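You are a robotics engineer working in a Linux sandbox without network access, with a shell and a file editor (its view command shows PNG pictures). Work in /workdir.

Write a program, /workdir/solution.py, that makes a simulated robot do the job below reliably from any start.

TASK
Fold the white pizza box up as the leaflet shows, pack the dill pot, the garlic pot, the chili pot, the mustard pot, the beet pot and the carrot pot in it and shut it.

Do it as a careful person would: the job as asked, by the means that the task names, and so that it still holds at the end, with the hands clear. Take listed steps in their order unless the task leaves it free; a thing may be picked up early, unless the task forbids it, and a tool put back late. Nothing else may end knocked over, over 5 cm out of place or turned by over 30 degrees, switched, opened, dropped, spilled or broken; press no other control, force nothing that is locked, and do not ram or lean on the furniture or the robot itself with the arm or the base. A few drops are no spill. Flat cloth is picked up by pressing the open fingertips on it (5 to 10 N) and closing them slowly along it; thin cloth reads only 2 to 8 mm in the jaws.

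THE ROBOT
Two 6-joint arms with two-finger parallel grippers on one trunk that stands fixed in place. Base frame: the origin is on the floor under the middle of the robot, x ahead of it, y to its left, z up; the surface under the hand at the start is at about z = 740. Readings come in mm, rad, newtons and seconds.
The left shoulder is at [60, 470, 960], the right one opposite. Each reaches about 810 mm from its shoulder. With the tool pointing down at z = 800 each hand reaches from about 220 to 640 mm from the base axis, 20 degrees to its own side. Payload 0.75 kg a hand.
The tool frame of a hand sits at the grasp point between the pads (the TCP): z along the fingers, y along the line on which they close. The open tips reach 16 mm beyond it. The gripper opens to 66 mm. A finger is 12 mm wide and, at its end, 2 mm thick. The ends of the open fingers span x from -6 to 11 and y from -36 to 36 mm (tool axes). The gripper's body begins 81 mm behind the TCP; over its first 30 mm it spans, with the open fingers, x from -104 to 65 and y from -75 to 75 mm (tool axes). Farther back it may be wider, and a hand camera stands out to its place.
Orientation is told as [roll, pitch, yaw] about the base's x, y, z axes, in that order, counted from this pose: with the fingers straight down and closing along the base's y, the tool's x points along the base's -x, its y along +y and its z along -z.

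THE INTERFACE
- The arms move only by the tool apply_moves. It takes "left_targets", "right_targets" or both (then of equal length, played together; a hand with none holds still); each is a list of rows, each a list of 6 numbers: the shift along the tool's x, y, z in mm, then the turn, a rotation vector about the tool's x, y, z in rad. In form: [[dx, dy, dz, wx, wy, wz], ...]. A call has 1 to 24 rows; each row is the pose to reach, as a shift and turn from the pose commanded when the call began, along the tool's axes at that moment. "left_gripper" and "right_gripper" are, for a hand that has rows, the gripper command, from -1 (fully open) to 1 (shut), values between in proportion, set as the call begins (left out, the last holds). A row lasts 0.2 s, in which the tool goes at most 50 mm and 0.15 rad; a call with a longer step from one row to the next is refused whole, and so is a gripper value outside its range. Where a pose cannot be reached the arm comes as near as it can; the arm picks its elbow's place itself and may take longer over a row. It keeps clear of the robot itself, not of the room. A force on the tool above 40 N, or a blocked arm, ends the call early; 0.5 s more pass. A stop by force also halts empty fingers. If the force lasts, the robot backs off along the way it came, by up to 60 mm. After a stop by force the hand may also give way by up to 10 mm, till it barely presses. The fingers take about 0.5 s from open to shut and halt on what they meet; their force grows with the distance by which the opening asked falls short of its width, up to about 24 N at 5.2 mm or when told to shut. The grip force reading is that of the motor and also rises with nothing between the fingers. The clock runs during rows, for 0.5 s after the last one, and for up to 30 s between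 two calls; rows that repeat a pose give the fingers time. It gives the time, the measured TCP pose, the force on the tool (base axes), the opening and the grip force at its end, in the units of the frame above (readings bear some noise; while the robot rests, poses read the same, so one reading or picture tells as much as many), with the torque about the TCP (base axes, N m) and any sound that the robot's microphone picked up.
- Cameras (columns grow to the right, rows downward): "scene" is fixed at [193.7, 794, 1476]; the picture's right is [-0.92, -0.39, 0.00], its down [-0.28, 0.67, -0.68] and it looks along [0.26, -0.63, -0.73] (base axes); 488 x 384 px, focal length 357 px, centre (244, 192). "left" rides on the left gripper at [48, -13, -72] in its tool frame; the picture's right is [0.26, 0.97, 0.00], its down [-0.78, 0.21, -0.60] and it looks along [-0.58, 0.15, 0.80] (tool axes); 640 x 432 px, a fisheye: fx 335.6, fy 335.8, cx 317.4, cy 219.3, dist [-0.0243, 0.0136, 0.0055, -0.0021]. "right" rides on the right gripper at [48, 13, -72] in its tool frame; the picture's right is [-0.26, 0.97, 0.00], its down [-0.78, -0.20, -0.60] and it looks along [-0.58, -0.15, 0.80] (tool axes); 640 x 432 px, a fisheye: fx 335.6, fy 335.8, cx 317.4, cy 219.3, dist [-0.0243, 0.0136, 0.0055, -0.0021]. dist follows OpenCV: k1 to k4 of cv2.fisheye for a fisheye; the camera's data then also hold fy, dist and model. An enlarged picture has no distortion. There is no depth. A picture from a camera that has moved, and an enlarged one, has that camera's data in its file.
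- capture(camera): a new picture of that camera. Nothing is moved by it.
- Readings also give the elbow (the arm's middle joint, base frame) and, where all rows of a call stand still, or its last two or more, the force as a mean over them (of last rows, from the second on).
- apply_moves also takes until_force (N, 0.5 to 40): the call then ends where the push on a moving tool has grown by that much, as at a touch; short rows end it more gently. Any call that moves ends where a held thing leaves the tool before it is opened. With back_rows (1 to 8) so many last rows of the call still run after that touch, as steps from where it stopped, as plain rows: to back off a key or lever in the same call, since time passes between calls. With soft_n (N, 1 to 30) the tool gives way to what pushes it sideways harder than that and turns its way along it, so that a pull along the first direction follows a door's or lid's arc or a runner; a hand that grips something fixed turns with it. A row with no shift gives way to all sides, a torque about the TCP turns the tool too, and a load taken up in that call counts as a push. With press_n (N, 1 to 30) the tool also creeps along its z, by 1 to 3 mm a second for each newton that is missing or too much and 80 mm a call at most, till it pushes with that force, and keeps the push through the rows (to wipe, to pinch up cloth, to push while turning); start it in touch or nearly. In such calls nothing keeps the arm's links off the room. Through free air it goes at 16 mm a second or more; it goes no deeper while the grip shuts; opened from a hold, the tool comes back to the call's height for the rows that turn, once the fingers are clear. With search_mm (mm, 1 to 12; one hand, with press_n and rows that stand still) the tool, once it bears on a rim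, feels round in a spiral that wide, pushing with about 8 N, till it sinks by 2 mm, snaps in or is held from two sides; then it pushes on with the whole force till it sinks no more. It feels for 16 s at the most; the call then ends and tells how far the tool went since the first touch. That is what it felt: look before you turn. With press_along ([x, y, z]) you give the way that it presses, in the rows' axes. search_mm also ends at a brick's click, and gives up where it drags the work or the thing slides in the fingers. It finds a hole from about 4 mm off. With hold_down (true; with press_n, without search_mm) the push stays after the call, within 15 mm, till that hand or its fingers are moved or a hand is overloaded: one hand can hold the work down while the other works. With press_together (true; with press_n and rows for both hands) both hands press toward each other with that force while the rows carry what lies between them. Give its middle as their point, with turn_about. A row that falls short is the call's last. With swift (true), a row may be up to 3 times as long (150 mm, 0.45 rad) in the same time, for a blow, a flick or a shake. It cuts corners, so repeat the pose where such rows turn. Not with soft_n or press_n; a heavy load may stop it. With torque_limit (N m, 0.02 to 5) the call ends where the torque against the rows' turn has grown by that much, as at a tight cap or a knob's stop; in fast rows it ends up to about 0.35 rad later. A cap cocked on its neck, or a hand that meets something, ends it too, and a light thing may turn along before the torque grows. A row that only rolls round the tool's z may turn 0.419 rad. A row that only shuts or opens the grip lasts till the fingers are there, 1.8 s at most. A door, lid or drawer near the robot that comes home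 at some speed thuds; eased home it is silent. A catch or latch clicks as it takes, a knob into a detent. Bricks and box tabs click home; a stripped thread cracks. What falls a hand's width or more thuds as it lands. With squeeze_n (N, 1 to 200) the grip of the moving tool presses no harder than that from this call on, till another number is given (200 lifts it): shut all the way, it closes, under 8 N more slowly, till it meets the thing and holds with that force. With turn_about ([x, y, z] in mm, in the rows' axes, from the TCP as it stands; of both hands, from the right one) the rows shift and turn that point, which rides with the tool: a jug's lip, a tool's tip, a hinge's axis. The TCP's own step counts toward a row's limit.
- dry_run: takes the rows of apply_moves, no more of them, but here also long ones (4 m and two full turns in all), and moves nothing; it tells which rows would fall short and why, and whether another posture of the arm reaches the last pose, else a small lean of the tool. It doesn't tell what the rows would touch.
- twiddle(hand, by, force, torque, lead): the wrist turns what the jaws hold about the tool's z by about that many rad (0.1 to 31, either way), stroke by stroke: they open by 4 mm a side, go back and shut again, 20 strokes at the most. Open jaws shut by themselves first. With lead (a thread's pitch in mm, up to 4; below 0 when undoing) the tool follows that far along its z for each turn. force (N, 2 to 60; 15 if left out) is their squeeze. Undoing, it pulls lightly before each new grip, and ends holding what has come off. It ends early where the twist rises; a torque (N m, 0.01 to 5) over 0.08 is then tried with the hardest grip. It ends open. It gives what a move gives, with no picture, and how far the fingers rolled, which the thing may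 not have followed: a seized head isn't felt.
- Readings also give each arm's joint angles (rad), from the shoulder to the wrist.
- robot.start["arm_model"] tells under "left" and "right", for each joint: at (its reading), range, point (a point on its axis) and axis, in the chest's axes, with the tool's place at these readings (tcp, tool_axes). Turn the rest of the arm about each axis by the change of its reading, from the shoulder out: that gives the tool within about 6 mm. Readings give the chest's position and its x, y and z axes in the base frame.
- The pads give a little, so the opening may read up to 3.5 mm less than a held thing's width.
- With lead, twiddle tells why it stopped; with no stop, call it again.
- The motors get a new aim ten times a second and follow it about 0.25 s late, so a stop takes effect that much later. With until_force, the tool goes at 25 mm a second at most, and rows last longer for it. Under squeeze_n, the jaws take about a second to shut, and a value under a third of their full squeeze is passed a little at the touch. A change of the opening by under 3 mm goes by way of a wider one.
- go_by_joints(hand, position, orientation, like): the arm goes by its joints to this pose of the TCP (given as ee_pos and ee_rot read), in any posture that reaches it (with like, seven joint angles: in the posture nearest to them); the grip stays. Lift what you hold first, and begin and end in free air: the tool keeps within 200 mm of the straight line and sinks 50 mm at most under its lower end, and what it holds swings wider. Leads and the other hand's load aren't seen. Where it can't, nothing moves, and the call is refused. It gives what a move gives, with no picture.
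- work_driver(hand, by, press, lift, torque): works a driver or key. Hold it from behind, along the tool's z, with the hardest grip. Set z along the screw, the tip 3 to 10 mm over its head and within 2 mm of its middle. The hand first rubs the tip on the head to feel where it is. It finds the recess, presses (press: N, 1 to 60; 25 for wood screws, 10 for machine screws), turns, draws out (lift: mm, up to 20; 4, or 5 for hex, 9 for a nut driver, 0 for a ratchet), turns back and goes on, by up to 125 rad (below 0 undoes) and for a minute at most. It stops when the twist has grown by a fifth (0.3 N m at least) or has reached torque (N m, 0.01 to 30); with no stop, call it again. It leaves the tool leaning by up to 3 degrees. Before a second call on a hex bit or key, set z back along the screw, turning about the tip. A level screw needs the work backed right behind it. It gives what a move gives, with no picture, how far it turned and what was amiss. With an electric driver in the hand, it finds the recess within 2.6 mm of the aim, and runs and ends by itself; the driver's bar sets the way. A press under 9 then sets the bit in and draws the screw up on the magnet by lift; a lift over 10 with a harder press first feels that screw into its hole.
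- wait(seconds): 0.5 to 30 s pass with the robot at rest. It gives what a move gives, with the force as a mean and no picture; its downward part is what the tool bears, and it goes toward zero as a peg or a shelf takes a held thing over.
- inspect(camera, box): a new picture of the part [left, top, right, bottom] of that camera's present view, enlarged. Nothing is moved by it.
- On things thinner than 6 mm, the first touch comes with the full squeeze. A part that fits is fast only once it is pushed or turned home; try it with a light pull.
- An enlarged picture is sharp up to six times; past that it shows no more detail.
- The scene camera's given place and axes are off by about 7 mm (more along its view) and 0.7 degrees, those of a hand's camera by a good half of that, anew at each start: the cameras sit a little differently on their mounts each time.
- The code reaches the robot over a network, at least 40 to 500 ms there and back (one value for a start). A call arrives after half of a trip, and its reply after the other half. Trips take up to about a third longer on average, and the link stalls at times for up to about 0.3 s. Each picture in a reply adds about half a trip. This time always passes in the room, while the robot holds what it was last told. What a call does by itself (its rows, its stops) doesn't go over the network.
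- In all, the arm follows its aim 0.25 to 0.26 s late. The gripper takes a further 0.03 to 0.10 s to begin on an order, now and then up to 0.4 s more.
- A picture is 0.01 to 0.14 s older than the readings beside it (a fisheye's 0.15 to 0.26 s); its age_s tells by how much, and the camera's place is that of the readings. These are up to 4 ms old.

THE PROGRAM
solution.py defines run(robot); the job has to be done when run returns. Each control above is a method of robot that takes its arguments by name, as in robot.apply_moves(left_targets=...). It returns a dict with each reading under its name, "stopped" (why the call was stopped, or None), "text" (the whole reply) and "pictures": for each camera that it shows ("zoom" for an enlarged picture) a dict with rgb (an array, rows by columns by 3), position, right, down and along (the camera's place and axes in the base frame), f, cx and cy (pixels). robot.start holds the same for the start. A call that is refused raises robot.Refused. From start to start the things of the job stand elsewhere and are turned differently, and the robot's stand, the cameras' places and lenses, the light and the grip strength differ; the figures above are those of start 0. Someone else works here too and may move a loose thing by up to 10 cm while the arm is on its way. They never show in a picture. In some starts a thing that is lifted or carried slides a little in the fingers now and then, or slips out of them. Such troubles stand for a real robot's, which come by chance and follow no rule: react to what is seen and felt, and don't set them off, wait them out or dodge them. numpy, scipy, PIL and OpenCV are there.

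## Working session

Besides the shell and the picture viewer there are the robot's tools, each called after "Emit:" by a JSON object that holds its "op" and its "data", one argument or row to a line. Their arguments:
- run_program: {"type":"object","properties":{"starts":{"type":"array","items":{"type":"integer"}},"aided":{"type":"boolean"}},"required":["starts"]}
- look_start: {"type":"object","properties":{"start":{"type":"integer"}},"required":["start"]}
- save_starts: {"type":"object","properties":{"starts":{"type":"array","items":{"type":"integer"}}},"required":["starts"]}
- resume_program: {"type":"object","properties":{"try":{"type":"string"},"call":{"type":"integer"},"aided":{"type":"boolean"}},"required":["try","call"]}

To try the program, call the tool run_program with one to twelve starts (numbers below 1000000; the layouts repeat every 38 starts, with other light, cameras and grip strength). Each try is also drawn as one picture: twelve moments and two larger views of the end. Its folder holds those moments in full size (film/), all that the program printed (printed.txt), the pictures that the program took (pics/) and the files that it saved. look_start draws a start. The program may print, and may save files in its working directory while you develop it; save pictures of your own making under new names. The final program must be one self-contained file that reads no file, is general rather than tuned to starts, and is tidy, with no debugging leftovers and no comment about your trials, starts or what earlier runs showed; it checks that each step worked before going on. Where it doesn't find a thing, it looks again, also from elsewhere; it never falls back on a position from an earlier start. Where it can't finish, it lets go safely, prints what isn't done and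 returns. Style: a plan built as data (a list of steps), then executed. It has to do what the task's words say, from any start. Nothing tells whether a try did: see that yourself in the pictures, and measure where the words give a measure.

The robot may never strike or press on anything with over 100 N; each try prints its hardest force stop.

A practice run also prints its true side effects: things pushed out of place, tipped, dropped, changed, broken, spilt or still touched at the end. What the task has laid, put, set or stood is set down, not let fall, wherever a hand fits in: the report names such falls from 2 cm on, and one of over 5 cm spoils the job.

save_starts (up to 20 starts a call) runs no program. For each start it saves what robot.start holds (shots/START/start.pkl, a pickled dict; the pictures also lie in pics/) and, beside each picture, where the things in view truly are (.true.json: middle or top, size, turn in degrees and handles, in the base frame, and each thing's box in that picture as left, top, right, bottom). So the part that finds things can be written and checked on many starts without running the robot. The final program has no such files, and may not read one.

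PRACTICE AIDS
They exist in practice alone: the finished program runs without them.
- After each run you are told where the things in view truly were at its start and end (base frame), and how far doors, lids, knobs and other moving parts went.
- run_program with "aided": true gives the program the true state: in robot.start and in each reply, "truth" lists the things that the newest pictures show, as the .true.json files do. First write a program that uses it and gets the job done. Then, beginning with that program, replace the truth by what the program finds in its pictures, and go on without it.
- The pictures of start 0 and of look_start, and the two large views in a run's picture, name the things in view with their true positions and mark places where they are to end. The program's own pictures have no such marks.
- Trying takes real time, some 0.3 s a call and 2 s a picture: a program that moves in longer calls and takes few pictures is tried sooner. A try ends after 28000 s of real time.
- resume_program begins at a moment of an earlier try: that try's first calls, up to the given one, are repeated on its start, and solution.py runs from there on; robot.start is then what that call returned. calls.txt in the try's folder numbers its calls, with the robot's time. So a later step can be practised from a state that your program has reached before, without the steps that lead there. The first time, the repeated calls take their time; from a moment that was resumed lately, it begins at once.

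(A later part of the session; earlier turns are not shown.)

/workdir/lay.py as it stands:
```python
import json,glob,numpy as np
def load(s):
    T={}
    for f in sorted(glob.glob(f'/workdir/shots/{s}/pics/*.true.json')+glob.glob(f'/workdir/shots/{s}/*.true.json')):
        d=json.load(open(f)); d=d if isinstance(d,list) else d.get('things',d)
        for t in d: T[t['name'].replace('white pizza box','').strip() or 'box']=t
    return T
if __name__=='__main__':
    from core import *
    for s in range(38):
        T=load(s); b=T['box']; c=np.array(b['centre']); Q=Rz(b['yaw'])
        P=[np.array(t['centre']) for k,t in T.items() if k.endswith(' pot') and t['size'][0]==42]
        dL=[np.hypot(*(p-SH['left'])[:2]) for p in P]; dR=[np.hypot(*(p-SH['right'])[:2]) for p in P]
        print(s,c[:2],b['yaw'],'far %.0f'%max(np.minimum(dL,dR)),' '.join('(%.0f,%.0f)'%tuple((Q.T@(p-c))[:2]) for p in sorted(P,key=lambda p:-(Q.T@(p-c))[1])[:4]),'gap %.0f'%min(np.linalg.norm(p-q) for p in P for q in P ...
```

```bash
cd /workdir && cat v/early.py; cat lib.py; diff <(cat src_071/*.py) <(cat src/*.py)
```

```text
import sys,pickle,glob,os,warnings; sys.path.insert(0,'/workdir'); warnings.simplefilter('ignore')
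from lib import *
from lay import load
for S in map(int,sys.argv[1:]):
    st=pickle.load(open(f'/workdir/shots/{S}/start.pkl','rb')); T=load(S); out=[]; flag=''
    b=find_blank(Picture(st['pictures']['scene'])); t=Box(vec(*T['box']['centre'][:2],740),T['box']['yaw'])
    out.append('none' if not b else 'e%.0f/%.0f'%(norm(b.centre-t.centre),b.yaw-t.yaw))
    if not b or norm(b.centre-t.centre)>45 or abs(b.yaw-t.yaw)>6: flag+=' BLANK'
    B=[]
    for h in ('left','right'):
        p,R=np.array(st[h+'_ee_pos']),Rotation.from_euler('xyz',st[h+'_ee_rot']).as_matrix()@POINTING_DOWN
        q=np.delete(st[h+'_joint angles'],2); B.append(balls(h,p,R,66))
        if room(h,p,R)<.2: flag+=f' ROOM{h[0]}{room(h,p,R):.2f}'
        if norm(forward(h,q)[0]-p)>2 or abs(inverse(h,p,R,99)-q).max()>.03: flag+=f' KIN{h[0]} {abs(inverse(h,p,R,99)-q).max():.2f}'
        pic=Picture(st['pictures'][h]); tips=find_fingertips(pic,h)
        exp=pic.project(TIP+np.outer([-1,1] if h=='left' else [1,-1],[0,32.9,0]),*MOUNT[h]); d=tips-exp
        out.append('%s tips %s dark %.2f'%(h[0],d.round().astype(int).tolist(),pic.dark.mean()))
        if abs(d).max()>25 or abs(d[0]-d[1]).max()>16: flag+=' TIPS'
        if pic.dark.mean()>.52 or pic.dark.mean()<.25: flag+=' DARK'
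        P=find_pots(pic,t); bad=[n for n in P if n in T and norm(P[n][:2]-T[n]['centre'][:2])>45]
        vis=[n for n in POTS if n in T and all(sample(pic.dark,pic.project(vec(*T[n]['centre'][:2],765)+45*np.array([level(a) for a in range(0,360,45)])),1)<.1) and norm(pic.p[:2]-T[n]['centre'][:2])<1.1*(pic.p[2]-765)]
        out.append(f'pots {len(P)}')
        if bad: flag+=f' WRONG{bad}'
        if set(vis)-set(P): flag+=f' MISSED{set(vis)-set(P)}'
    print(S,*out,'gap %.0f'%gap(*B),flag and '<<'+flag,flush=True)
"""Fold a pizza box from its flat blank, pack the six pots in it and shut the lid.

Lengths are in mm. Angles are in degrees, except for joints and rotation vectors. The box frame lies in the middle of
the base, with X toward the right side wall, Y toward the lid and Z up from the table.
"""
from collections import namedtuple
from contextlib import suppress
from copy import copy
from itertools import product

import cv2
import numpy as np
from scipy import ndimage
from scipy.optimize import least_squares
from scipy.spatial import KDTree
from scipy.spatial.transform import Rotation


class Trouble(Exception):
    """Something did not go as planned; the step is tried again."""


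# ---------------------------------------------------------------------------------------------------------- geometry

def vec(*v):
    return np.array(v, float)


def sin(deg):
    return np.sin(np.radians(deg))


def cos(deg):
    return np.cos(np.radians(deg))


def norm(v):
    return np.linalg.norm(v, axis=-1)


def rot(v):
    return cv2.Rodrigues(np.asarray(v, float))[0]


def log_rot(R):
    return Rotation.from_matrix(R).as_rotvec()


def rot_x(deg):
    return rot([np.radians(deg), 0, 0])


def rot_y(deg):
    return rot([0, np.radians(deg), 0])


def rot_z(deg):
    return rot([0, 0, np.radians(deg)])


def level(deg):
    """Unit vector in the x-y plane."""
    return vec(cos(deg), sin(deg), 0)


def rising(deg):
    """Unit vector in the x-z plane."""
    return vec(cos(deg), 0, sin(deg))


def distance_to(things, points):
    """How far each point lies from the nearest of the things, seen from above."""
    return KDTree(things[:, :2]).query(points[:, :2])[0]


def bearing(v):
    return np.degrees(np.arctan2(v[1], v[0]))


UP = vec(0, 0, 1)
TABLE = 740.0

# --------------------------------------------------------------------------------------------------------- the robot

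SHOULDER = {'left': vec(60, 470, 960), 'right': vec(60, -470, 960)}
UPPER_ARM, FOREARM, HAND, ELBOW_OFFSET = 305.94, 300.0, 199.7, 0.1974
JOINT_LOW = vec(-3.05, -1.815, 0.035, -3.05, -1.83, -3.05)
JOINT_HIGH = vec(3.05, 1.2217, 3.106, 3.05, 2.199, 3.05)
STIFFNESS = vec(65, 250, 200, 90, 120, 10)  # N m / rad
POINTING_DOWN = np.diag([-1.0, 1, -1])
TIP = vec(4.3, 0, 16.3)  # between the fingertips, in the tool frame
CAMERA_AT = vec(48.4, -12.9, -72.2)
CAMERA_AXES = np.array([[.2565, .9665, 0], [-.7758, .2059, -.5965], [-.5765, .153, .8026]]).T
MOUNT = {'left': (CAMERA_AT, CAMERA_AXES),
         'right': (CAMERA_AT * [1, -1, 1], np.diag([1, -1, 1]) @ CAMERA_AXES @ np.diag([-1, 1, 1]))}
HULL = np.array([(x, s * y, z) for s in (1, -1) for x, y, z in
                 ((-130, 30, -120), (65, 25, -72), (20, 75, -81), (-20, 75, -81), (0, 35, -200))], float)
FINGER_BALLS = np.array([(4, 2, 9, 8), (5, 7, -16, 12), (5, 12, -48, 20)], float)
HAND_BALLS = np.array([(0, 52, -96, 26), (0, -52, -96, 26), (0, 0, -100, 35), (52, 0, -78, 24), (-60, 0, -108, 34),
                       (-105, 0, -118, 32), (0, 0, -150, 42), (0, 0, -200, 45)], float)


def tool(heading, tilt=0, spin=0):
    """Tool axes with the fingers down, then tilted toward `heading`, where the camera also looks."""
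    return rot_z(heading) @ rot_y(-tilt) @ POINTING_DOWN @ rot_z(spin)


def forward(side, q):
    """Tool position and axes, and a point on each joint's axis and that axis."""
    s = -1 if side == 'left' else 1
    a = rot([0, 0, s * q[0]])
    b = a @ rot([0, q[1], 0])
    c = b @ rot([0, q[2], 0])
    d = c @ rot([0, 0, s * q[3]])
    e = d @ rot([0, q[4], 0])
    f = e @ rot([0, 0, s * q[5]])
    shoulder = SHOULDER[side]
    elbow = shoulder + b @ rising(90 - np.degrees(ELBOW_OFFSET)) * UPPER_ARM
    wrist = elbow + c[:, 2] * FOREARM
    return (wrist + f[:, 2] * HAND, f, [shoulder, shoulder, elbow, wrist, wrist, wrist],
            [s * a[:, 2], a[:, 1], b[:, 1], s * c[:, 2], d[:, 1], s * e[:, 2]])


def inverse(side, p, R, slack=0):
    """Joint angles for a tool pose, or None if it is out of reach by more than `slack`."""
    s = -1 if side == 'left' else 1
    w = p - R[:, 2] * HAND - SHOULDER[side]
    d = np.clip(norm(w), 60, UPPER_ARM + FOREARM - 1)
    if abs(norm(w) - d) > slack:
        return None
    turn, lean = np.arctan2(w[1], w[0]), np.arctan2(np.hypot(w[0], w[1]), w[2])
    upper = lean - np.arccos((UPPER_ARM ** 2 + d * d - FOREARM ** 2) / (2 * UPPER_ARM * d)) - ELBOW_OFFSET
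    fore = lean + np.arccos((FOREARM ** 2 + d * d - UPPER_ARM ** 2) / (2 * FOREARM * d))
    m = (rot([0, 0, turn]) @ rot([0, fore, 0])).T @ R
    return vec(s * turn, upper, fore - upper, s * np.arctan2(m[1, 2], m[0, 2]), np.arccos(np.clip(m[2, 2], -1, 1)),
               s * np.arctan2(m[2, 1], -m[2, 0]))


def room(side, p, R):
    """How freely an arm takes a pose: 1 or more is free, below 0 is impossible."""
    reach = (UPPER_ARM + FOREARM - 4 - norm(p - R[:, 2] * HAND - SHOULDER[side])) / 30
    q = inverse(side, p, R) if reach > 0 else None
    if q is None:
        return min(reach, 0) - .1
    hull = p + HULL @ R.T
    trunk = np.maximum(hull[:, 0] - 180, hull[:, 2] - 900).min()
    return min(reach, trunk / 15, min((q - JOINT_LOW).min(), (JOINT_HIGH - q).min(), q[4] - .15) / .15)


def strain(side, q, push, across=0):
    """How far the joints have to be aimed beyond their place for a fingertip to exert a force."""
    p, R, points, axes = forward(side, q)
    return (np.cross(p + R @ (TIP + [0, across, 0]) - np.array(points), push) * axes).sum(1) / 1000 / STIFFNESS


def balls(side, p, R, width=0):
    """The fingers, hand and forearm as spheres (x, y, z, radius)."""
    elbow, wrist = forward(side, inverse(side, p, R, np.inf))[2][2:4]
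    finger = FINGER_BALLS + [0, width / 2, 0, 0]
    hand = np.r_[finger, finger * [1, -1, 1, 1], HAND_BALLS]
    return np.r_[np.c_[p + hand[:, :3] @ R.T, hand[:, 3]], np.c_[np.linspace(wrist, elbow, 6), np.full(6, 42)]]


def gap(a, b):
    return (norm(a[:, None, :3] - b[None, :, :3]) - a[:, None, 3] - b[None, :, 3]).min(initial=999)


# ----------------------------------------------------------------------------------------------------------- the box

# A panel hangs on its parent by a hinge through `hinge`; `facing` points across it. All is given for the flat blank.
Panel = namedtuple('Panel', 'parent hinge facing corners')
CARD = 3.0


def both_halves(*corners):
    return list(corners) + [(-x, y) for x, y in corners[::-1]]


def blank_panels():
    panels = {
        'base': Panel(None, (0, 0), 0, both_halves((86.5, -91.7), (86.5, 91.6))),
        'front wall': Panel('base', (0, -91.7), -90, both_halves((87.7, -139.6), (87.7, -91.7))),
        'wall top': Panel('front wall', (0, -139.6), -90, both_halves((85.5, -146.4), (85.5, -139.6))),
        'inner wall': Panel('wall top', (0, -146.4), -90, both_halves((80.7, -191.5), (83.6, -146.4))),
        'back wall': Panel('base', (0, 91.6), 90, both_halves((86, 91.6), (86, 140.1))),
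        'lid': Panel('back wall', (0, 140.1), 90, both_halves((82.3, 140.1), (82.3, 310.4))),
        'lid flap': Panel('lid', (0, 310.4), 90, both_halves((78.2, 310.4), (65.5, 353.3)))}
    for side, m in (('left', -1), ('right', 1)):
        for name, parent, hinge, facing, corners in (
                ('side', 'base', (86.5, 0), 90 - 90 * m,
                 ((86.5, -88.2), (134.35, -88.2), (134.35, 88.2), (86.5, 88.2))),
                ('front ear', f'{side} side', (110, -88.2), -90,
                 ((89, -147.3), (122.5, -147.3), (132.45, -127), (132.45, -88.2), (89, -88.2))),
                ('back ear', f'{side} side', (110, 88.2), 90,
                 ((89, 88.2), (132.45, 88.2), (132.45, 124), (122.5, 144.4), (89, 144.4))),
                ('lid wing', 'lid', (82.3, 240), 90 - 90 * m,
                 ((82.3, 146.3), (90, 148), (98, 153.2), (106, 162), (114, 174.3), (121.8, 190), (121.8, 291.3),
                  (82.3, 306.5)))):
            corners = [(m * x, y) for x, y in corners[::m]]
            panels[f'{side} {name}'] = Panel(parent, (m * hinge[0], hinge[1]), facing, corners)
    return panels


PANELS = blank_panels()
HINGES = tuple(PANELS)[1:]
SIDES = {'left side': -1, 'right side': 1}
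FRONT = ('front wall', 'wall top', 'inner wall')
COVER = ('back wall', 'lid')


def inside(corners, xy):
    """How far points lie within a convex polygon whose corners run anticlockwise."""
    corners = np.array(corners)
    along = np.roll(corners, -1, 0) - corners
    inward = along[:, ::-1] * [-1, 1] / norm(along)[:, None]
    return (xy @ inward.T - (corners * inward).sum(1)).min(-1)


def spread_over(corners, step, margin=0):
    """Points spread over a panel of the flat blank."""
    low, high = np.min(corners, 0) + margin, np.max(corners, 0) - margin
    xy = np.array(list(product(*(np.linspace(a, b, int(abs(b - a) / step) + 2) for a, b in zip(low, high)))))
    xy = xy[inside(corners, xy) > margin - .1]
    return np.c_[xy, np.full(len(xy), CARD / 2)]


CLOUD = {name: spread_over(panel.corners, 17) for name, panel in PANELS.items()}


class Box:
    """The box's pose on the table and the angles of its hinges."""

    def __init__(self, centre, yaw, angle=()):
        self.centre, self.yaw = centre, yaw
        self.angle = dict.fromkeys(HINGES, 0.0) | dict(angle)

    def bent(self, names, angles):
        """The same box with other angles at some hinges."""
        return Box(self.centre, self.yaw, self.angle | dict(zip(names, angles)))

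    def axes(self):
        return rot_z(self.yaw)

    def at(self, x, y, z=0):
        return self.centre + self.axes() @ vec(x, y, z)

    def local(self, p):
        return (p - self.centre) @ self.axes()

    def total(self, *names):
        return sum(self.angle[name] for name in names)

    def frames(self):
        """For each panel, the turn and shift that take it from the flat blank to its place."""
        frames = {'base': (self.axes(), self.centre)}
        for name in HINGES:
            parent, hinge, facing, _ = PANELS[name]
            R, p = frames[parent]
            turn, hinge = rot(level(facing - 90) * np.radians(self.angle[name])), vec(*hinge, CARD / 2)
            frames[name] = R @ turn, p + R @ (hinge - turn @ hinge)
        return frames

    def balls(self, names=HINGES):
        """Panels as small spheres (x, y, z, radius)."""
        frames = self.frames()
        points = np.concatenate([CLOUD[name] @ frames[name][0].T + frames[name][1] for name in names])
        return np.c_[points, np.full(len(points), 3)]


def blank_slabs():
    """The panels, tabs and slots as convex slabs: their panels, their bounding planes and points along their rims."""
    slabs = [(name, panel.corners, True) for name, panel in PANELS.items()]
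    for (name, x0, x1, y0, y1), m in product((('inner wall', 32, 63.5, -194.5, -190), ('base', 29.3, 65.8, -86.4, -82)),
                                             (1, -1)):
        slabs.append((name, [(m * x, y) for x, y in ((x0, y0), (x1, y0), (x1, y1), (x0, y1))[::m]], name != 'base'))
    planes, rims = [], []
    for k, (name, corners, white) in enumerate(slabs):
        joined = [panel.corners for other, panel in PANELS.items()
                  if name == panel.parent or other == PANELS[name].parent]
        own = [(*UP, CARD + .1 * (not white), white), (*-UP, 0, white)]
        corners = np.c_[corners, np.zeros(len(corners))]
        for a, b in zip(corners, np.roll(corners, -1, 0)):
            outward, n = np.cross(b - a, UP) / norm(b - a), int(norm(b - a) / 7) + 1
            own.append((*outward, outward @ a, any(inside(other, ((a + b) / 2 + outward)[:2]) > 0 for other in joined)))
            rims += [(k, *(a + (b - a) * (i + .5) / n + z * UP), *outward) for i in range(n) for z in (0, CARD)]
        planes.append((own + own)[:10])
    return [slab[0] for slab in slabs], np.array(planes), np.array(rims)


def hangs_on(name, hinge):
    return name == hinge or name != 'base' and hangs_on(PANELS[name].parent, hinge)


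# A plane is (normal, offset, whether white); a rim point is (slab, point, outward direction).
SLABS, PLANES, RIMS = blank_slabs()
CARRIED = np.array([[hangs_on(name, hinge) for hinge in HINGES] for name in SLABS])

# ---------------------------------------------------------------------------------------------------------- pictures

def sharpened(rgb):
    """Undo a soft lens's blur, which shows in how little the strongest edges flatten when they are blurred further."""
    rgb = rgb.astype('f4')
    fine, coarse = (np.hypot(*np.gradient(cv2.GaussianBlur(rgb.mean(2), (0, 0), s))) for s in (.7, 2.5))
    crest = (coarse > np.percentile(coarse, 98)) & (fine >= .93 * cv2.dilate(fine, np.ones((3, 3))))
    variance = 5.76 / max(float(np.median(fine[crest] / coarse[crest])) ** 2 - 1, 1) - .82
    return np.clip(rgb + min(max(variance - .4, 0) / 1.44, 1) * (rgb - cv2.GaussianBlur(rgb, (0, 0), 1.2)), 0, 255)


class Picture:
    """A picture with its camera's lens and pose."""

    def __init__(self, data):
        self.rgb = sharpened(data['rgb'])
        self.p = np.array(data['position'], float)
        u, _, v = np.linalg.svd(np.c_[data['right'], data['down'], data['along']])
< truncated lines 341-1895 >
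...oals, arms, tilts=(0, 10, 20, 28, 36, 44), headings=None):
    """An arm, its tilt and spin, and the first of the goals to which it can take the pot; or None."""
    for tilt, arm in product(tilts, arms):
        for spin in (0, 180)[:1 + (tilt > 0)]:
            if best_grasp(bot, name, arm.side, bot.pots[name], tilt, spin):
                for goal in goals:
                    put = best_grasp(bot, name, arm.side, goal, tilt, spin, headings)
                    if put:
                        return arm, tilt, spin, goal, put
    return None


def carry(bot, name, arm, tilt, spin, goal, put):
    """Pick a pot up and set it down at the goal."""
    (bot.left if arm is bot.right else bot.right).park()
    for _ in range(4):
        expected = bot.pots[name]
        take = best_grasp(bot, name, arm.side, expected, tilt, spin)
        if take is None:
            raise Trouble(f'the {name} has moved out of reach')
        p, R = take
        arm.rise(80)
        arm.swing(p + 80 * UP, R, width=60, squeeze_n=200)
        if name not in see_pots(bot, arm.picture()):
            del bot.pots[name]
            raise Trouble(f'the {name} is no longer there')
        if norm(bot.pots[name] - expected) < 14:
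            break
    else:
        raise Trouble(f'the {name} does not stay put')
    p = p + bot.pots[name] - expected
    arm.to((p + 32 * UP, R), step=20, within=2.5, tries=2)
    arm.to((p, R), step=12, within=4, tries=2)
    arm.jaws(0, 5)
    if not 35 < arm.opening() < 46:
        raise Trouble(f'the {name} is not in the fingers')
    higher = (arm.pose()[0] - p) * UP
    p, put = p + higher, (put[0] + higher, put[1])
    lift = (62 if in_box(bot.box, goal) or in_box(bot.box, expected) else 44) * UP
    try:
        arm.to((p + lift, R), step=15, within=5, tries=2)
        if arm.opening() > 35:
            arm.swing(put[0] + lift, put[1])
        if arm.opening() < 35:
            raise Trouble(f'the {name} slipped out')
        arm.to((put[0] + 8 * UP, put[1]), step=12, tries=0)
        if arm.pose()[0][2] > put[0][2] + 18:
            raise Trouble(f'something is in the way of the {name}')
    except Trouble:
        del bot.pots[name]
        if arm.opening() > 35:
            arm.rise(70)
            arm.swing(p + lift, R)
            arm.go((p, R), step=8)
        raise
    arm.correct(put[0] + 8 * UP, put[1], within=2, tries=2)
    arm.go((put[0] - UP, put[1]), step=3)
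    arm.jaws(54)
    arm.rise(85)
    bot.pots[name] = goal


def free_spots(bot, name, card, distance):
    """Bare spots on the table, away from the other pots and at this distance from the card; less after a failed try."""
    spots, closer = bot.bare_spots + (bot.box.centre[2] - TABLE) * UP, min(3 * bot.retries, 9)
    others = np.array([p for other, p in bot.pots.items() if other != name])
    return spots[(distance_to(card, spots) > distance - closer) & (distance_to(others, spots) > 62 - closer)]


def clear_way(bot):
    """Move the pots that stand where the blank is going to be folded."""
    box = bot.box
    goal, yaw = work_pose(bot)
    bot.clear_from = max(bot.clear_from, goal[1])
    poses = [Box(box.centre + u * (goal - box.centre), box.yaw + u * (yaw - box.yaw)) for u in np.linspace(0, 1, 8)]
    poses += [Box(goal + (drift, -14, 0), yaw) for drift in (-14, 0)]
    swept = np.concatenate([pose.balls(PANELS) for pose in poses])

    def nearer_than(distance):
        return [name for name, p in bot.pots.items() if distance_to(swept, p[None])[0] < POT_RADIUS + distance]

    survey_pots(bot)
    for _ in range(2 * len(POTS)):
        for name in sorted(nearer_than(21), key=lambda n: bot.pots[n][1]):
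            spots = free_spots(bot, name, swept, POT_RADIUS + 32)
            plan = plan_carry(bot, name, sorted(spots, key=lambda p: norm(p - SHOULDER['left'])), (bot.right, bot.left))
            if plan:
                carry(bot, name, *plan)
                break
        else:
            break
    bot.right.park()
    return not nearer_than(8 - 4 * bot.retries)


def pack_one(bot):
    """Put one more pot into the box, or else bring one to where the left hand reaches it."""
    box = bot.box
    todo = [name for name, p in bot.pots.items() if not in_box(box, p)]
    todo.sort(key=lambda name: norm(bot.pots[name] - SHOULDER['left']))
    packed = [p for p in bot.pots.values() if in_box(box, p)]
    places = [box.at(x, y, 3) for x, y in PLACES_IN_BOX + list(product(range(-58, 59, 6), range(-36, 41, 6)))]
    places = [p for p in places if all(norm(p - other) > 2 * POT_RADIUS + 4 for other in packed)]
    for name in todo:
        plan = plan_carry(bot, name, places[:12], (bot.left,), (0, 10), box.yaw + vec(0, 180))
        if plan:
            carry(bot, name, *plan)
            see_pots(bot, bot.look(height=260))
            return
    for name in todo:
        spots = free_spots(bot, name, box.bent(COVER, (0, 0)).balls(PANELS), 63)
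        spots = spots[norm((spots - SHOULDER['left'])[:, :2]) < 578]
        plan = plan_carry(bot, name, sorted(spots, key=lambda p: norm(p - SHOULDER['right'])), (bot.right, bot.left))
        if plan:
            carry(bot, name, *plan)
            return
    raise Trouble('no pot can be brought to the box')


def pots_seen_in_box(bot):
    """Look into the box, each time from where the pots not yet seen should show best."""
    arm, box, seen = bot.left, bot.box, set()
    for heading, height in ((0, 280), (90, 320), (-90, 260), (180, 360)):
        rims = np.array([p + POT_HEIGHT * UP + 30 * level(a) for name, p in bot.pots.items() if name not in seen
                         for a in range(0, 360, 45)])
        if len(rims):
            options = []
            for detour, p, R in bot.viewpoints(arm, box.centre, heading, height):
                pic = arm.foresee(p, R)
                options.append((sample(pic.dark, pic.project(rims), 1).sum() + detour / 100, p, R))
            seen |= {name for name, p in see_pots(bot, arm.picture_from(options)).items() if in_box(box, p)}
    return seen


def pack_pots(bot):
    settle_box(bot, 300, 165)
    survey_pots(bot)
    for _ in range(3 * len(POTS)):
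        if all(in_box(bot.box, p) for p in bot.pots.values()):
            break
        pack_one(bot)
    bot.right.park()
    bot.pots = {name: bot.pots[name] for name in pots_seen_in_box(bot)}
    return len(bot.pots) == len(POTS)


# ---------------------------------------------------------------------------------------------------------- the plan

def locate_blank(bot):
    """Find the blank, and calibrate the left hand on it. Each try looks from other places."""
    bot.box = found = None
    if bot.retries != 1:
        found = find_blank(Picture(bot.robot.capture(camera='scene')['pictures']['scene']))
    for y, heading in ((220, 0), (120, -60), (350, 40)):
        found = found or find_blank(bot.view(bot.left, vec(430, y, TABLE), heading, 400))
    if not found:
        return False
    bot.box = found
    box, arm, views = bot.box, bot.left, []
    for y, turn, tilt, height in ((40, 0, 15, 230), (150, 80, 20, 170), (-30, 150, 10, 150), (60, -70, 25, 150),
                                  (-20, -140, 5, 190)):
        target = box.at(0, y)
        ahead = bearing(target - SHOULDER['left'])
        R = tool(ahead + turn - 15 * bot.retries, -tilt)
        sight = R @ CAMERA_AXES[:, 2]
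        for back in range(0, 260, 20):
            p = target + sight * height / sight[2] - R @ CAMERA_AT - back * level(ahead)
            p[0] = np.clip(p[0], 260, box.centre[0] + 40)
            if room('left', p, R) > .6:
                arm.swing(p, R, width=66)
                views.append(arm.picture())
                break
    arm.calibrate(views, box, True)
    return True


def measure_room(bot):
    """See how far the table is bare beyond the lid."""
    end = max(bot.box.at(0, 353)[1], 480)
    bot.free_to = free_run(bot.view(bot.left, vec(430, end + 30, TABLE), 90, 330), bot.box)
    return bot.free_to > 440


def calibrate_right(bot):
    """Calibrate the right hand on the same blank, so that both hands agree. Each try looks from other places."""
    box, arm, views = bot.box, bot.right, []
    bot.left.park()
    at, axes = MOUNT['right']
    for y, turn, elevation, roll, distance in ((-60, 0, 45, 0, 280), (-90, 35, 40, -30, 260), (-40, -25, 55, 40, 260),
                                               (-100, 10, 35, -60, 250), (-80, -10, 40, 60, 240)):
        target, roll = box.at(0, y - 25 * bot.retries), roll + 12 * bot.retries
        for k in range(12):
            side, rise = bearing(SHOULDER['right'] - target) + turn * (1 - k / 14), max(25, elevation - 2.5 * k)
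            sight, across = -cos(rise) * level(side) - sin(rise) * UP, level(side - 90)
            R = np.c_[across, np.cross(sight, across), sight] @ rot_z(roll) @ rot_x(-10) @ axes.T
            p = target - sight * (distance + 15 * k) - R @ at
            if room('right', p, R) > .7 and p[2] > TABLE + 90:
                arm.swing(p, R, width=66)
                views.append(arm.picture())
                break
    arm.calibrate(views, box, False)
    return True


# A step's action returns whether it worked. `moves` names the hinges that a failed try may have left anywhere.
Step = namedtuple('Step', 'text action moves arguments tries', defaults=((), (), 3))
PLAN = [
    Step('find the blank', locate_blank),
    Step('measure the room on the table', measure_room),
    Step('calibrate the right hand', calibrate_right),
    Step('move pots out of the way', clear_way, tries=5),
    Step('fold up one side wall', raise_side, tuple(SIDES), tries=4),
    Step('fold up the other side wall', raise_side, tuple(SIDES), tries=4),
    Step('fold in the right front ear', fold_ear, ('right front ear',), ('right', 'front')),
    Step('fold in the left front ear', fold_ear, ('left front ear',), ('left', 'front')),
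    Step('fold in the right back ear', fold_ear, ('right back ear',), ('right', 'back')),
    Step('fold in the left back ear', fold_ear, ('left back ear',), ('left', 'back')),
    Step('crease the inner wall', raise_flap, FRONT[1:], ('inner wall',)),
    Step('fold up the front wall', raise_front, FRONT),
    Step('roll the inner wall over until its tabs click', roll_front, FRONT, tries=6),
    Step('fold up the right lid wing', raise_flap, ('right lid wing',), ('right lid wing',)),
    Step('fold up the left lid wing', raise_flap, ('left lid wing',), ('left lid wing',)),
    Step('fold up the lid flap', raise_flap, ('lid flap',), ('lid flap',)),
    Step('fold up the back wall and the lid', raise_lid, COVER),
    Step('pack the six pots', pack_pots, tries=8),
    Step('shut the lid', shut_lid, COVER, tries=6),
]


def let_go(bot):
    """Open the hands and draw them clear of the work."""
    for arm in (bot.right, bot.left):
        try:
            p, R = arm.pose()
            if p[2] < TABLE + 240:
                width = min(66, arm.opening() + 20) if arm.opening() > 1 else 0
                if room(arm.side, p + 3 * UP, R) > .1:
                    arm.go(*[(p + 3 * UP, R)] * 3, width=width, squeeze_n=200)
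                else:
                    arm.jaws(width, squeeze_n=200)
                away = [p + 3 * UP - 50 * R[:, 2], p + 40 * UP - 25 * R[:, 2], p + 60 * UP]
                with suppress(Trouble):
                    arm.go((max(away, key=lambda at: min(room(arm.side, at, R), .3)), R), step=12)
                    arm.rise(110)
            arm.park()
        except Exception as trouble:
            print(f'The {arm.side} hand is not clear: {trouble}')


def attempt(bot, step):
    """Do a step; after a failure let go, look at the box afresh and try again."""
    bot.misses = 0
    for bot.retries in range(step.tries):
        try:
            if bot.retries and bot.free_to:
                bot.look((0, 40), step.moves, 0, 370)
            if step.action(bot, *step.arguments):
                return True
            print(f'Not yet done: {step.text}')
        except Exception as trouble:  # whatever it is, the hands have to let go
            print(f'Trouble ({step.text}): {trouble}')
        let_go(bot)
    return False


def run(robot):
    bot = Bot(robot)
    for k, step in enumerate(PLAN):
        if not attempt(bot, step):
            print('Not done: ' + '; '.join(rest.text for rest in PLAN[k:]))
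            return
    let_go(bot)
    print('The box is folded, packed and shut.')
328,329c328,332
<         self.card = hidden + np.maximum(blue - .35 * red, 0) / white  # high on white card, low on wood and cut edges
<         self.neutral = hidden + np.clip((blue / (red + 5) - .5) / .2, 0, 1)
---
>         blueness = hidden + blue / (red + 5)
>         brown = blueness[blueness < .62]
>         wood = .94 * float(np.median(brown)) if len(brown) > 2000 else .38  # it varies with the camera's colour cast
>         self.card = hidden + np.maximum(blue - wood * red, 0) / white  # high on white card, low on wood and cut edges
>         self.neutral = np.clip((blueness - .5) / .2, 0, 1)
1047c1050
<             if sureness >= 1 - .12 * (len(pics) - 1):
---
>             if sureness >= 1 - (.12 + .015 * min(self.retries, 3)) * (len(pics) - 1):
1860,1861c1863,1865
<                 crowded = max(0, 24 - gap(bot.things, balls(side, p, R, 60)))
<                 merit = min(free, 1) + min(clear, 16) / 8 - abs(inverse(side, p, R)[5]) / 6 - crowded / 6
---
>                 body = balls(side, p, R, 60)
>                 space = min(gap(bot.things, body), 24) / 6 + np.clip(gap(bot.things, body[:6]), 30, 60) / 20 - 5.5
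>                 merit = min(free, 1) + min(clear, 16) / 8 - abs(inverse(side, p, R)[5]) / 6 + space
1984a1989,2003
> def pots_seen_in_box(bot):
>     """Look into the box, each time from where the pots not yet seen should show best."""
>     arm, box, seen = bot.left, bot.box, set()
>     for heading, height in ((0, 280), (90, 320), (-90, 260), (180, 360)):
>         rims = np.array([p + POT_HEIGHT * UP + 30 * level(a) for name, p in bot.pots.items() if name not in seen
>                          for a in range(0, 360, 45)])
>         if len(rims):
>             options = []
>             for detour, p, R in bot.viewpoints(arm, box.centre, heading, height):
>                 pic = arm.foresee(p, R)
>                 options.append((sample(pic.dark, pic.project(rims), 1).sum() + detour / 100, p, R))
>             seen |= {name for name, p in see_pots(bot, arm.picture_from(options)).items() if in_box(box, p)}
>     return seen
> 
> 
1993,1999c2012,2013
<     seen = set()
<     for heading in (0, 90, -90):
<         if len(seen) < len(POTS):
<             shown = see_pots(bot, bot.look(heading=heading, height=260))
<             seen |= {name for name, p in shown.items() if in_box(bot.box, p)}
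<     bot.pots = {name: bot.pots[name] for name in seen}
<     return len(seen) == len(POTS)
---
>     bot.pots = {name: bot.pots[name] for name in pots_seen_in_box(bot)}
>     return len(bot.pots) == len(POTS)
```

Emit:
{"op": "run_program", "data": {
  "starts": [117,122,123,124,125,126,127,128,129,130,131,132]
}}

```text
start 117: the program ran to its end; ended at 3016 s after 1762 calls; force stops 4, the hardest at 40 N; side effects: none; picture: runs/072_start117/film.png
truly, at the start (base frame, mm): white pizza box middle [389.0, 238.0, 741.0], turned -17.0 degrees; dill pot middle [342.0, -158.0, 752.0], turned 105.0 degrees; white pizza box inside top [389.0, 239.0, 743.0], turned -17.0 degrees; garlic pot middle [525.0, -147.0, 752.0], turned 70.0 degrees; chili pot middle [346.0, -62.0, 752.0], turned -174.0 degrees; mustard pot middle [291.0, 14.0, 752.0], turned 156.0 degrees; beet pot middle [491.0, -23.0, 752.0], turned 28.0 degrees; carrot pot middle [493.0, -231.0, 752.0], turned -162.0 degrees; wiper cage middle [340.0, -290.0, 768.0], turned -70.0 degrees; white pizza box wall top middle [347.0, 101.0, 741.0], turned to -0.0 degrees (shut 90.0, open 0.0); white pizza box front wall middle [355.0, 127.0, 741.0], turned to -0.0 degrees (shut 90.0, open 0.0); white pizza box inner wall middle [340.0, 75.0, 741.0], turned to 0.0 degrees (shut 90.0, open 0.0); white pizza box left front ear middle [249.0, 157.0, 741.0], turned to -0.0 degrees (shut 90.0, open 0.0); white pizza box right front ear middle [461.0, 93.0, 741.0], turned to -0.0 degrees (shut 90.0, open 0.0); white pizza box left side middle [283.0, 270.0, 741.0], turned to 0.0 degrees (shut 90.0, open 0.0); white pizza box right side middle [495.0, 206.0, 741.0], turned to 0.0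 degrees (shut 90.0, open 0.0)
truly, at the end (base frame, mm): white pizza box inside top [402.0, 199.0, 743.0], turned -7.0 degrees; wiper cage middle [340.0, -290.0, 768.0], turned -70.0 degrees; white pizza box left back ear middle [354.0, 292.0, 766.0], turned to 89.4 degrees (shut 90.0, open 0.0); cone sieve middle [330.0, -415.0, 769.0], turned -90.0 degrees; white pizza box lid middle [403.0, 204.0, 786.0], turned to 94.2 degrees (shut 90.0, open 0.0); white pizza box back wall middle [414.0, 289.0, 766.0], turned to 88.0 degrees (shut 90.0, open 0.0); white pizza box left lid wing middle [321.0, 212.0, 767.0], turned to 91.0 degrees (shut 90.0, open 0.0); white pizza box left side middle [316.0, 208.0, 766.0], turned to 89.6 degrees (shut 90.0, open 0.0); spouted bowl middle [499.0, -360.0, 773.0], turned -90.0 degrees; white pizza box wall top middle [390.0, 109.0, 790.0], turned to 88.5 degrees (shut 90.0, open 0.0); white pizza box right side middle [488.0, 186.0, 766.0], turned to 89.6 degrees (shut 90.0, open 0.0); white pizza box inner wall middle [391.0, 113.0, 766.0], turned to 90.7 degrees (shut 90.0, open 0.0); orange seal ring middle [300.0, -513.0, 744.0], turned -90.0 degrees; white pizza box front wall middle [390.0, 106.0, 766.0], turned to 89.4 degrees (shut 90.0, open 0.0); strainer stand middle [460.0, -575.0, 793.0], turned -90.0 degrees; pizza box leaflet middle [708.0, 223.0, 873.0], turned -84.0 degrees
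truly, parts that move: white pizza box wall top turns from 90 (shut) to 0 (open) degrees: -0 at the start, -0.4 to 91.3 on the way, 88.5 at the end; white pizza box front wall turns from 90 (shut) to 0 (open) degrees: -0 at the start, -2.1 to 91.9 on the way, 89.4 at the end; white pizza box inner wall turns from 90 (shut) to 0 (open) degrees: 0 at the start, -0.2 to 135.3 on the way, 90.7 at the end; white pizza box left front ear turns from 90 (shut) to 0 (open) degrees: -0 at the start, -17.5 to 128.2 on the way, 90 at the end; white pizza box right front ear turns from 90 (shut) to 0 (open) degrees: -0 at the start, -5.1 to 136 on the way, 89.6 at the end; white pizza box left side turns from 90 (shut) to 0 (open) degrees: 0 at the start, 0 to 142.3 on the way, 89.6 at the end; white pizza box right side turns from 90 (shut) to 0 (open) degrees: 0 at the start, 0 to 137 on the way, 89.6 at the end; white pizza box left back ear turns from 90 (shut) to 0 (open) degrees: 0 at the start, -17.5 to 151 on the way, 89.4 at the end
The box is folded, packed and shut.

start 122: the program ran to its end; ended at 3442 s after 1733 calls; force stops 1, the hardest at 40 N; side effects: none; picture: runs/072_start122/film.png
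truly, at the start (base frame, mm): white pizza box middle [442.0, 126.0, 741.0], turned -26.0 degrees; dill pot middle [598.0, -184.0, 752.0], turned -34.0 degrees; white pizza box inside top [443.0, 127.0, 743.0], turned -26.0 degrees; garlic pot middle [388.0, -195.0, 752.0], turned -112.0 degrees; chili pot middle [413.0, -98.0, 752.0], turned -32.0 degrees; mustard pot middle [512.0, -87.0, 752.0], turned -128.0 degrees; beet pot middle [314.0, -84.0, 752.0], turned 85.0 degrees; carrot pot middle [503.0, -185.0, 752.0], turned -97.0 degrees; white pizza box left side middle [343.0, 174.0, 741.0], turned to 0.0 degrees (shut 90.0, open 0.0); white pizza box left front ear middle [292.0, 68.0, 741.0], turned to -0.0 degrees (shut 90.0, open 0.0); white pizza box front wall middle [392.0, 21.0, 741.0], turned to -0.0 degrees (shut 90.0, open 0.0); white pizza box wall top middle [380.0, -3.0, 741.0], turned to -0.0 degrees (shut 90.0, open 0.0); white pizza box inner wall middle [368.0, -27.0, 741.0], turned to 0.0 degrees (shut 90.0, open 0.0); white pizza box left back ear middle [393.0, 278.0, 741.0], turned to 0.0 degrees (shut 90.0, open 0.0); white pizza box back wall middle [493.0, 230.0, 741.0], turned to -0.0 degrees (shut 90.0, open 0.0); wiper cage middle [390.0, -340.0, 768.0], turned -70.0 degrees
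truly, at the end (base frame, mm): white pizza box middle [412.0, 203.0, 741.0], turned -6.0 degrees; white pizza box inside top [412.0, 205.0, 743.0], turned -6.0 degrees; white pizza box left back ear middle [362.0, 298.0, 766.0], turned to 89.4 degrees (shut 90.0, open 0.0); wiper cage middle [390.0, -340.0, 768.0], turned -70.0 degrees; white pizza box lid middle [413.0, 210.0, 786.0], turned to 94.7 degrees (shut 90.0, open 0.0); white pizza box back wall middle [422.0, 295.0, 766.0], turned to 87.5 degrees (shut 90.0, open 0.0); white pizza box left lid wing middle [331.0, 217.0, 767.0], turned to 91.4 degrees (shut 90.0, open 0.0); white pizza box left side middle [326.0, 213.0, 766.0], turned to 89.6 degrees (shut 90.0, open 0.0); cone sieve middle [380.0, -465.0, 769.0], turned -90.0 degrees; white pizza box wall top middle [402.0, 115.0, 789.0], turned to 90.9 degrees (shut 90.0, open 0.0); white pizza box right side middle [498.0, 194.0, 766.0], turned to 89.6 degrees (shut 90.0, open 0.0); white pizza box inner wall middle [403.0, 119.0, 766.0], turned to 88.3 degrees (shut 90.0, open 0.0); white pizza box front wall middle [402.0, 112.0, 766.0], turned to 89.4 degrees (shut 90.0, open 0.0); spouted bowl middle [549.0, -410.0, 773.0], turned -90.0 degrees; orange seal ring middle [350.0, -563.0, 744.0], turned -90.0 degrees; flat lid middle [359.0, 630.0, 764.0], turned -90.0 degrees
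truly, parts that move: white pizza box left side turns from 90 (shut) to 0 (open) degrees: 0 at the start, 0 to 143.5 on the way, 89.6 at the end; white pizza box left front ear turns from 90 (shut) to 0 (open) degrees: -0 at the start, -20.8 to 128.6 on the way, 90 at the end; white pizza box front wall turns from 90 (shut) to 0 (open) degrees: -0 at the start, -1.4 to 93.2 on the way, 89.4 at the end; white pizza box wall top turns from 90 (shut) to 0 (open) degrees: -0 at the start, -0.8 to 93.7 on the way, 90.9 at the end; white pizza box inner wall turns from 90 (shut) to 0 (open) degrees: 0 at the start, -0.3 to 139.5 on the way, 88.3 at the end; white pizza box left back ear turns from 90 (shut) to 0 (open) degrees: 0 at the start, -20.8 to 150.4 on the way, 89.4 at the end; white pizza box back wall turns from 90 (shut) to 0 (open) degrees: -0 at the start, -0.6 to 87.5 on the way, 87.5 at the end; white pizza box right side turns from 90 (shut) to 0 (open) degrees: 0 at the start, 0 to 137.1 on the way, 89.6 at the end
The box is folded, packed and shut.

start 123: the program ran to its end; ended at 3562 s after 1843 calls; force stops 3, the hardest at 40 N; side effects: none; picture: runs/072_start123/film.png
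truly, at the start (base frame, mm): white pizza box middle [453.0, 257.0, 741.0], turned 24.0 degrees; dill pot middle [578.0, -103.0, 752.0], turned -162.0 degrees; white pizza box inside top [452.0, 259.0, 743.0], turned 24.0 degrees; garlic pot middle [274.0, -113.0, 752.0], turned 128.0 degrees; chili pot middle [575.0, -27.0, 752.0], turned 118.0 degrees; mustard pot middle [305.0, 35.0, 752.0], turned -59.0 degrees; beet pot middle [456.0, -42.0, 752.0], turned -48.0 degrees; carrot pot middle [476.0, -160.0, 752.0], turned 92.0 degrees; white pizza box left side middle [351.0, 213.0, 741.0], turned to 0.0 degrees (shut 90.0, open 0.0); wiper cage middle [340.0, -240.0, 768.0], turned -70.0 degrees; white pizza box back wall middle [406.0, 363.0, 741.0], turned to -0.0 degrees (shut 90.0, open 0.0); white pizza box left back ear middle [305.0, 318.0, 741.0], turned to 0.0 degrees (shut 90.0, open 0.0); white pizza box front wall middle [499.0, 151.0, 741.0], turned to -0.0 degrees (shut 90.0, open 0.0); white pizza box right side middle [554.0, 301.0, 741.0], turned to 0.0 degrees (shut 90.0, open 0.0); white pizza box left front ear middle [398.0, 105.0, 741.0], turned to -0.0 degrees (shut 90.0, open 0.0); white pizza box right back ear middle [508.0, 407.0, 741.0], turned to 0.0 degrees (shut 90.0, open 0.0)
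truly, at the end (base frame, mm): white pizza box middle [413.0, 209.0, 741.0], turned -5.0 degrees; white pizza box inside top [413.0, 210.0, 743.0], turned -5.0 degrees; cone sieve middle [330.0, -365.0, 769.0], turned -90.0 degrees; wiper cage middle [340.0, -240.0, 768.0], turned -70.0 degrees; white pizza box lid middle [413.0, 216.0, 786.0], turned to 94.6 degrees (shut 90.0, open 0.0); white pizza box back wall middle [420.0, 301.0, 766.0], turned to 87.5 degrees (shut 90.0, open 0.0); white pizza box left lid wing middle [332.0, 220.0, 767.0], turned to 91.1 degrees (shut 90.0, open 0.0); white pizza box left side middle [326.0, 216.0, 766.0], turned to 89.6 degrees (shut 90.0, open 0.0); spouted bowl middle [499.0, -310.0, 773.0], turned -90.0 degrees; orange seal ring middle [300.0, -463.0, 744.0], turned -90.0 degrees; white pizza box wall top middle [405.0, 120.0, 790.0], turned to 89.2 degrees (shut 90.0, open 0.0); white pizza box right side middle [499.0, 201.0, 766.0], turned to 89.6 degrees (shut 90.0, open 0.0); white pizza box inner wall middle [405.0, 124.0, 766.0], turned to 89.9 degrees (shut 90.0, open 0.0); white pizza box front wall middle [405.0, 117.0, 766.0], turned to 89.4 degrees (shut 90.0, open 0.0); strainer stand middle [460.0, -525.0, 793.0], turned -90.0 degrees; juice cup middle [310.0, -660.0, 767.0], turned -90.0 degrees
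truly, parts that move: white pizza box left side turns from 90 (shut) to 0 (open) degrees: 0 at the start, 0 to 143.5 on the way, 89.6 at the end; white pizza box back wall turns from 90 (shut) to 0 (open) degrees: -0 at the start, -0.6 to 87.5 on the way, 87.5 at the end; white pizza box left back ear turns from 90 (shut) to 0 (open) degrees: 0 at the start, -20.8 to 149.4 on the way, 89.4 at the end; white pizza box front wall turns from 90 (shut) to 0 (open) degrees: -0 at the start, -2.1 to 90.6 on the way, 89.4 at the end; white pizza box right side turns from 90 (shut) to 0 (open) degrees: 0 at the start, 0 to 139.4 on the way, 89.6 at the end; white pizza box left front ear turns from 90 (shut) to 0 (open) degrees: -0 at the start, -20.9 to 129.8 on the way, 89.6 at the end; white pizza box right back ear turns from 90 (shut) to 0 (open) degrees: 0 at the start, -10.1 to 151.4 on the way, 89.5 at the end; white pizza box left lid wing turns from 90 (shut) to 0 (open) degrees: 0 at the start, 0 to 153.8 on the way, 91.1 at the end
Trouble (roll the inner wall over until its tabs click): the inner wall is not in the fingers
Trouble (pack the six pots): the chili pot is not in the fingers
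The box is folded, packed and shut.

start 124: the program ran to its end; ended at 3026 s after 1699 calls; force stops 4, the hardest at 40 N; side effects: none; picture: runs/072_start124/film.png
truly, at the start (base frame, mm): white pizza box middle [359.0, 170.0, 741.0], turned -20.0 degrees; dill pot middle [459.0, -260.0, 752.0], turned 154.0 degrees; white pizza box inside top [359.0, 172.0, 743.0], turned -20.0 degrees; garlic pot middle [485.0, -184.0, 752.0], turned 53.0 degrees; chili pot middle [598.0, -263.0, 752.0], turned 88.0 degrees; mustard pot middle [444.0, -101.0, 752.0], turned -92.0 degrees; beet pot middle [318.0, -115.0, 752.0], turned -152.0 degrees; carrot pot middle [386.0, -203.0, 752.0], turned 23.0 degrees; wiper cage middle [340.0, -390.0, 768.0], turned -70.0 degrees; white pizza box front wall middle [319.0, 61.0, 741.0], turned to -0.0 degrees (shut 90.0, open 0.0); white pizza box wall top middle [310.0, 36.0, 741.0], turned to -0.0 degrees (shut 90.0, open 0.0); white pizza box inner wall middle [300.0, 10.0, 741.0], turned to 0.0 degrees (shut 90.0, open 0.0); white pizza box right front ear middle [422.0, 22.0, 741.0], turned to -0.0 degrees (shut 90.0, open 0.0); spouted bowl middle [499.0, -460.0, 773.0], turned -90.0 degrees; white pizza box left front ear middle [214.0, 98.0, 741.0], turned to -0.0 degrees (shut 90.0, open 0.0); white pizza box right side middle [463.0, 132.0, 741.0], turned to 0.0 degrees (shut 90.0, open 0.0)
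truly, at the end (base frame, mm): white pizza box middle [405.0, 209.0, 741.0], turned -4.0 degrees; white pizza box inside top [405.0, 211.0, 743.0], turned -4.0 degrees; white pizza box left back ear middle [352.0, 302.0, 766.0], turned to 89.4 degrees (shut 90.0, open 0.0); wiper cage middle [340.0, -390.0, 768.0], turned -70.0 degrees; white pizza box back wall middle [412.0, 302.0, 766.0], turned to 87.5 degrees (shut 90.0, open 0.0); white pizza box lid middle [406.0, 216.0, 786.0], turned to 94.7 degrees (shut 90.0, open 0.0); white pizza box left lid wing middle [324.0, 220.0, 767.0], turned to 90.9 degrees (shut 90.0, open 0.0); white pizza box left side middle [319.0, 215.0, 766.0], turned to 89.6 degrees (shut 90.0, open 0.0); white pizza box wall top middle [399.0, 121.0, 790.0], turned to 85.0 degrees (shut 90.0, open 0.0); cone sieve middle [330.0, -515.0, 769.0], turned -90.0 degrees; white pizza box right side middle [491.0, 203.0, 766.0], turned to 89.6 degrees (shut 90.0, open 0.0); white pizza box inner wall middle [399.0, 125.0, 766.0], turned to 94.1 degrees (shut 90.0, open 0.0); white pizza box front wall middle [398.0, 118.0, 766.0], turned to 89.4 degrees (shut 90.0, open 0.0); spouted bowl middle [499.0, -460.0, 773.0], turned -90.0 degrees; flat lid middle [308.0, 589.0, 764.0], turned -88.0 degrees; flat lid middle [391.0, 590.0, 764.0], turned -90.0 degrees
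truly, parts that move: white pizza box front wall turns from 90 (shut) to 0 (open) degrees: -0 at the start, -0.3 to 90.6 on the way, 89.4 at the end; white pizza box wall top turns from 90 (shut) to 0 (open) degrees: -0 at the start, -0.9 to 88 on the way, 85 at the end; white pizza box inner wall turns from 90 (shut) to 0 (open) degrees: 0 at the start, -0.3 to 144.5 on the way, 94.1 at the end; white pizza box right front ear turns from 90 (shut) to 0 (open) degrees: -0 at the start, -7.9 to 139 on the way, 89.6 at the end; white pizza box left front ear turns from 90 (shut) to 0 (open) degrees: -0 at the start, -16.6 to 136.5 on the way, 89.6 at the end; white pizza box right side turns from 90 (shut) to 0 (open) degrees: 0 at the start, 0 to 138.3 on the way, 89.6 at the end; white pizza box left side turns from 90 (shut) to 0 (open) degrees: 0 at the start, 0 to 142 on the way, 89.6 at the end; white pizza box left back ear turns from 90 (shut) to 0 (open) degrees: 0 at the start, -16.6 to 149.1 on the way, 89.4 at the end
The box is folded, packed and shut.

start 125: the program ran to its end; ended at 2806 s after 1756 calls; force stops 3, the hardest at 40 N; side effects: none; picture: runs/072_start125/film.png
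truly, at the start (base frame, mm): white pizza box middle [379.0, 112.0, 741.0], turned -3.0 degrees; dill pot middle [406.0, -206.0, 752.0], turned -114.0 degrees; white pizza box inside top [379.0, 114.0, 743.0], turned -3.0 degrees; garlic pot middle [335.0, -279.0, 752.0], turned -87.0 degrees; chili pot middle [409.0, -115.0, 752.0], turned -159.0 degrees; mustard pot middle [610.0, -90.0, 752.0], turned 152.0 degrees; beet pot middle [566.0, -219.0, 752.0], turned 67.0 degrees; carrot pot middle [335.0, -207.0, 752.0], turned 177.0 degrees; white pizza box front wall middle [374.0, -4.0, 741.0], turned to -0.0 degrees (shut 90.0, open 0.0); white pizza box left side middle [269.0, 117.0, 741.0], turned to 0.0 degrees (shut 90.0, open 0.0); white pizza box wall top middle [373.0, -31.0, 741.0], turned to -0.0 degrees (shut 90.0, open 0.0); white pizza box left front ear middle [264.0, 0.0, 741.0], turned to -0.0 degrees (shut 90.0, open 0.0); white pizza box inner wall middle [372.0, -58.0, 741.0], turned to 0.0 degrees (shut 90.0, open 0.0); wiper cage middle [340.0, -390.0, 768.0], turned -70.0 degrees; white pizza box right side middle [490.0, 107.0, 741.0], turned to 0.0 degrees (shut 90.0, open 0.0); white pizza box right front ear middle [484.0, -10.0, 741.0], turned to -0.0 degrees (shut 90.0, open 0.0)
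truly, at the end (base frame, mm): white pizza box middle [401.0, 206.0, 741.0], turned -4.0 degrees; white pizza box inside top [402.0, 208.0, 743.0], turned -4.0 degrees; wiper cage middle [340.0, -390.0, 768.0], turned -70.0 degrees; white pizza box back wall middle [408.0, 299.0, 766.0], turned to 87.5 degrees (shut 90.0, open 0.0); white pizza box lid middle [402.0, 213.0, 786.0], turned to 94.7 degrees (shut 90.0, open 0.0); white pizza box left lid wing middle [320.0, 217.0, 767.0], turned to 91.3 degrees (shut 90.0, open 0.0); white pizza box left side middle [315.0, 213.0, 766.0], turned to 89.6 degrees (shut 90.0, open 0.0); white pizza box wall top middle [395.0, 118.0, 790.0], turned to 88.6 degrees (shut 90.0, open 0.0); cone sieve middle [330.0, -515.0, 769.0], turned -90.0 degrees; white pizza box right side middle [488.0, 200.0, 766.0], turned to 89.6 degrees (shut 90.0, open 0.0); white pizza box inner wall middle [395.0, 122.0, 766.0], turned to 90.5 degrees (shut 90.0, open 0.0); white pizza box front wall middle [394.0, 115.0, 766.0], turned to 89.4 degrees (shut 90.0, open 0.0); spouted bowl middle [499.0, -460.0, 773.0], turned -90.0 degrees; flat lid middle [394.0, 601.0, 764.0], turned -87.0 degrees; orange seal ring middle [300.0, -613.0, 744.0], turned -90.0 degrees; screw band middle [482.0, 585.0, 747.0], turned -87.0 degrees
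truly, parts that move: white pizza box front wall turns from 90 (shut) to 0 (open) degrees: -0 at the start, -0.4 to 90.6 on the way, 89.4 at the end; white pizza box left side turns from 90 (shut) to 0 (open) degrees: 0 at the start, 0 to 140.3 on the way, 89.6 at the end; white pizza box wall top turns from 90 (shut) to 0 (open) degrees: -0 at the start, -1 to 91.5 on the way, 88.6 at the end; white pizza box left front ear turns from 90 (shut) to 0 (open) degrees: -0 at the start, -12.1 to 135 on the way, 89.6 at the end; white pizza box inner wall turns from 90 (shut) to 0 (open) degrees: 0 at the start, -0.5 to 141.9 on the way, 90.5 at the end; white pizza box right side turns from 90 (shut) to 0 (open) degrees: 0 at the start, 0 to 137.3 on the way, 89.6 at the end; white pizza box right front ear turns from 90 (shut) to 0 (open) degrees: -0 at the start, -5.8 to 137.3 on the way, 89.6 at the end; white pizza box left back ear turns from 90 (shut) to 0 (open) degrees: 0 at the start, -12.1 to 147.3 on the way, 89.4 at the end
The box is folded, packed and shut.

start 126: the program ran to its end; ended at 3203 s after 1848 calls; force stops 4, the hardest at 42 N; side effects: none; picture: runs/072_start126/film.png
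truly, at the start (base frame, mm): white pizza box middle [378.0, 223.0, 741.0], turned 3.0 degrees; dill pot middle [431.0, -96.0, 752.0], turned 112.0 degrees; white pizza box inside top [378.0, 225.0, 743.0], turned 3.0 degrees; garlic pot middle [333.0, -43.0, 752.0], turned 9.0 degrees; chili pot middle [466.0, -2.0, 752.0], turned 95.0 degrees; mustard pot middle [288.0, -116.0, 752.0], turned -65.0 degrees; beet pot middle [541.0, 20.0, 752.0], turned -80.0 degrees; carrot pot middle [524.0, -115.0, 752.0], turned -174.0 degrees; wiper cage middle [340.0, -240.0, 768.0], turned -70.0 degrees; white pizza box left side middle [268.0, 217.0, 741.0], turned to 0.0 degrees (shut 90.0, open 0.0); white pizza box back wall middle [371.0, 339.0, 741.0], turned to -0.0 degrees (shut 90.0, open 0.0); white pizza box inner wall middle [388.0, 53.0, 741.0], turned to 0.0 degrees (shut 90.0, open 0.0); white pizza box front wall middle [385.0, 108.0, 741.0], turned to -0.0 degrees (shut 90.0, open 0.0); white pizza box right side middle [488.0, 230.0, 741.0], turned to 0.0 degrees (shut 90.0, open 0.0); white pizza box left back ear middle [261.0, 332.0, 741.0], turned to 0.0 degrees (shut 90.0, open 0.0); white pizza box left front ear middle [275.0, 99.0, 741.0], turned to -0.0 degrees (shut 90.0, open 0.0)
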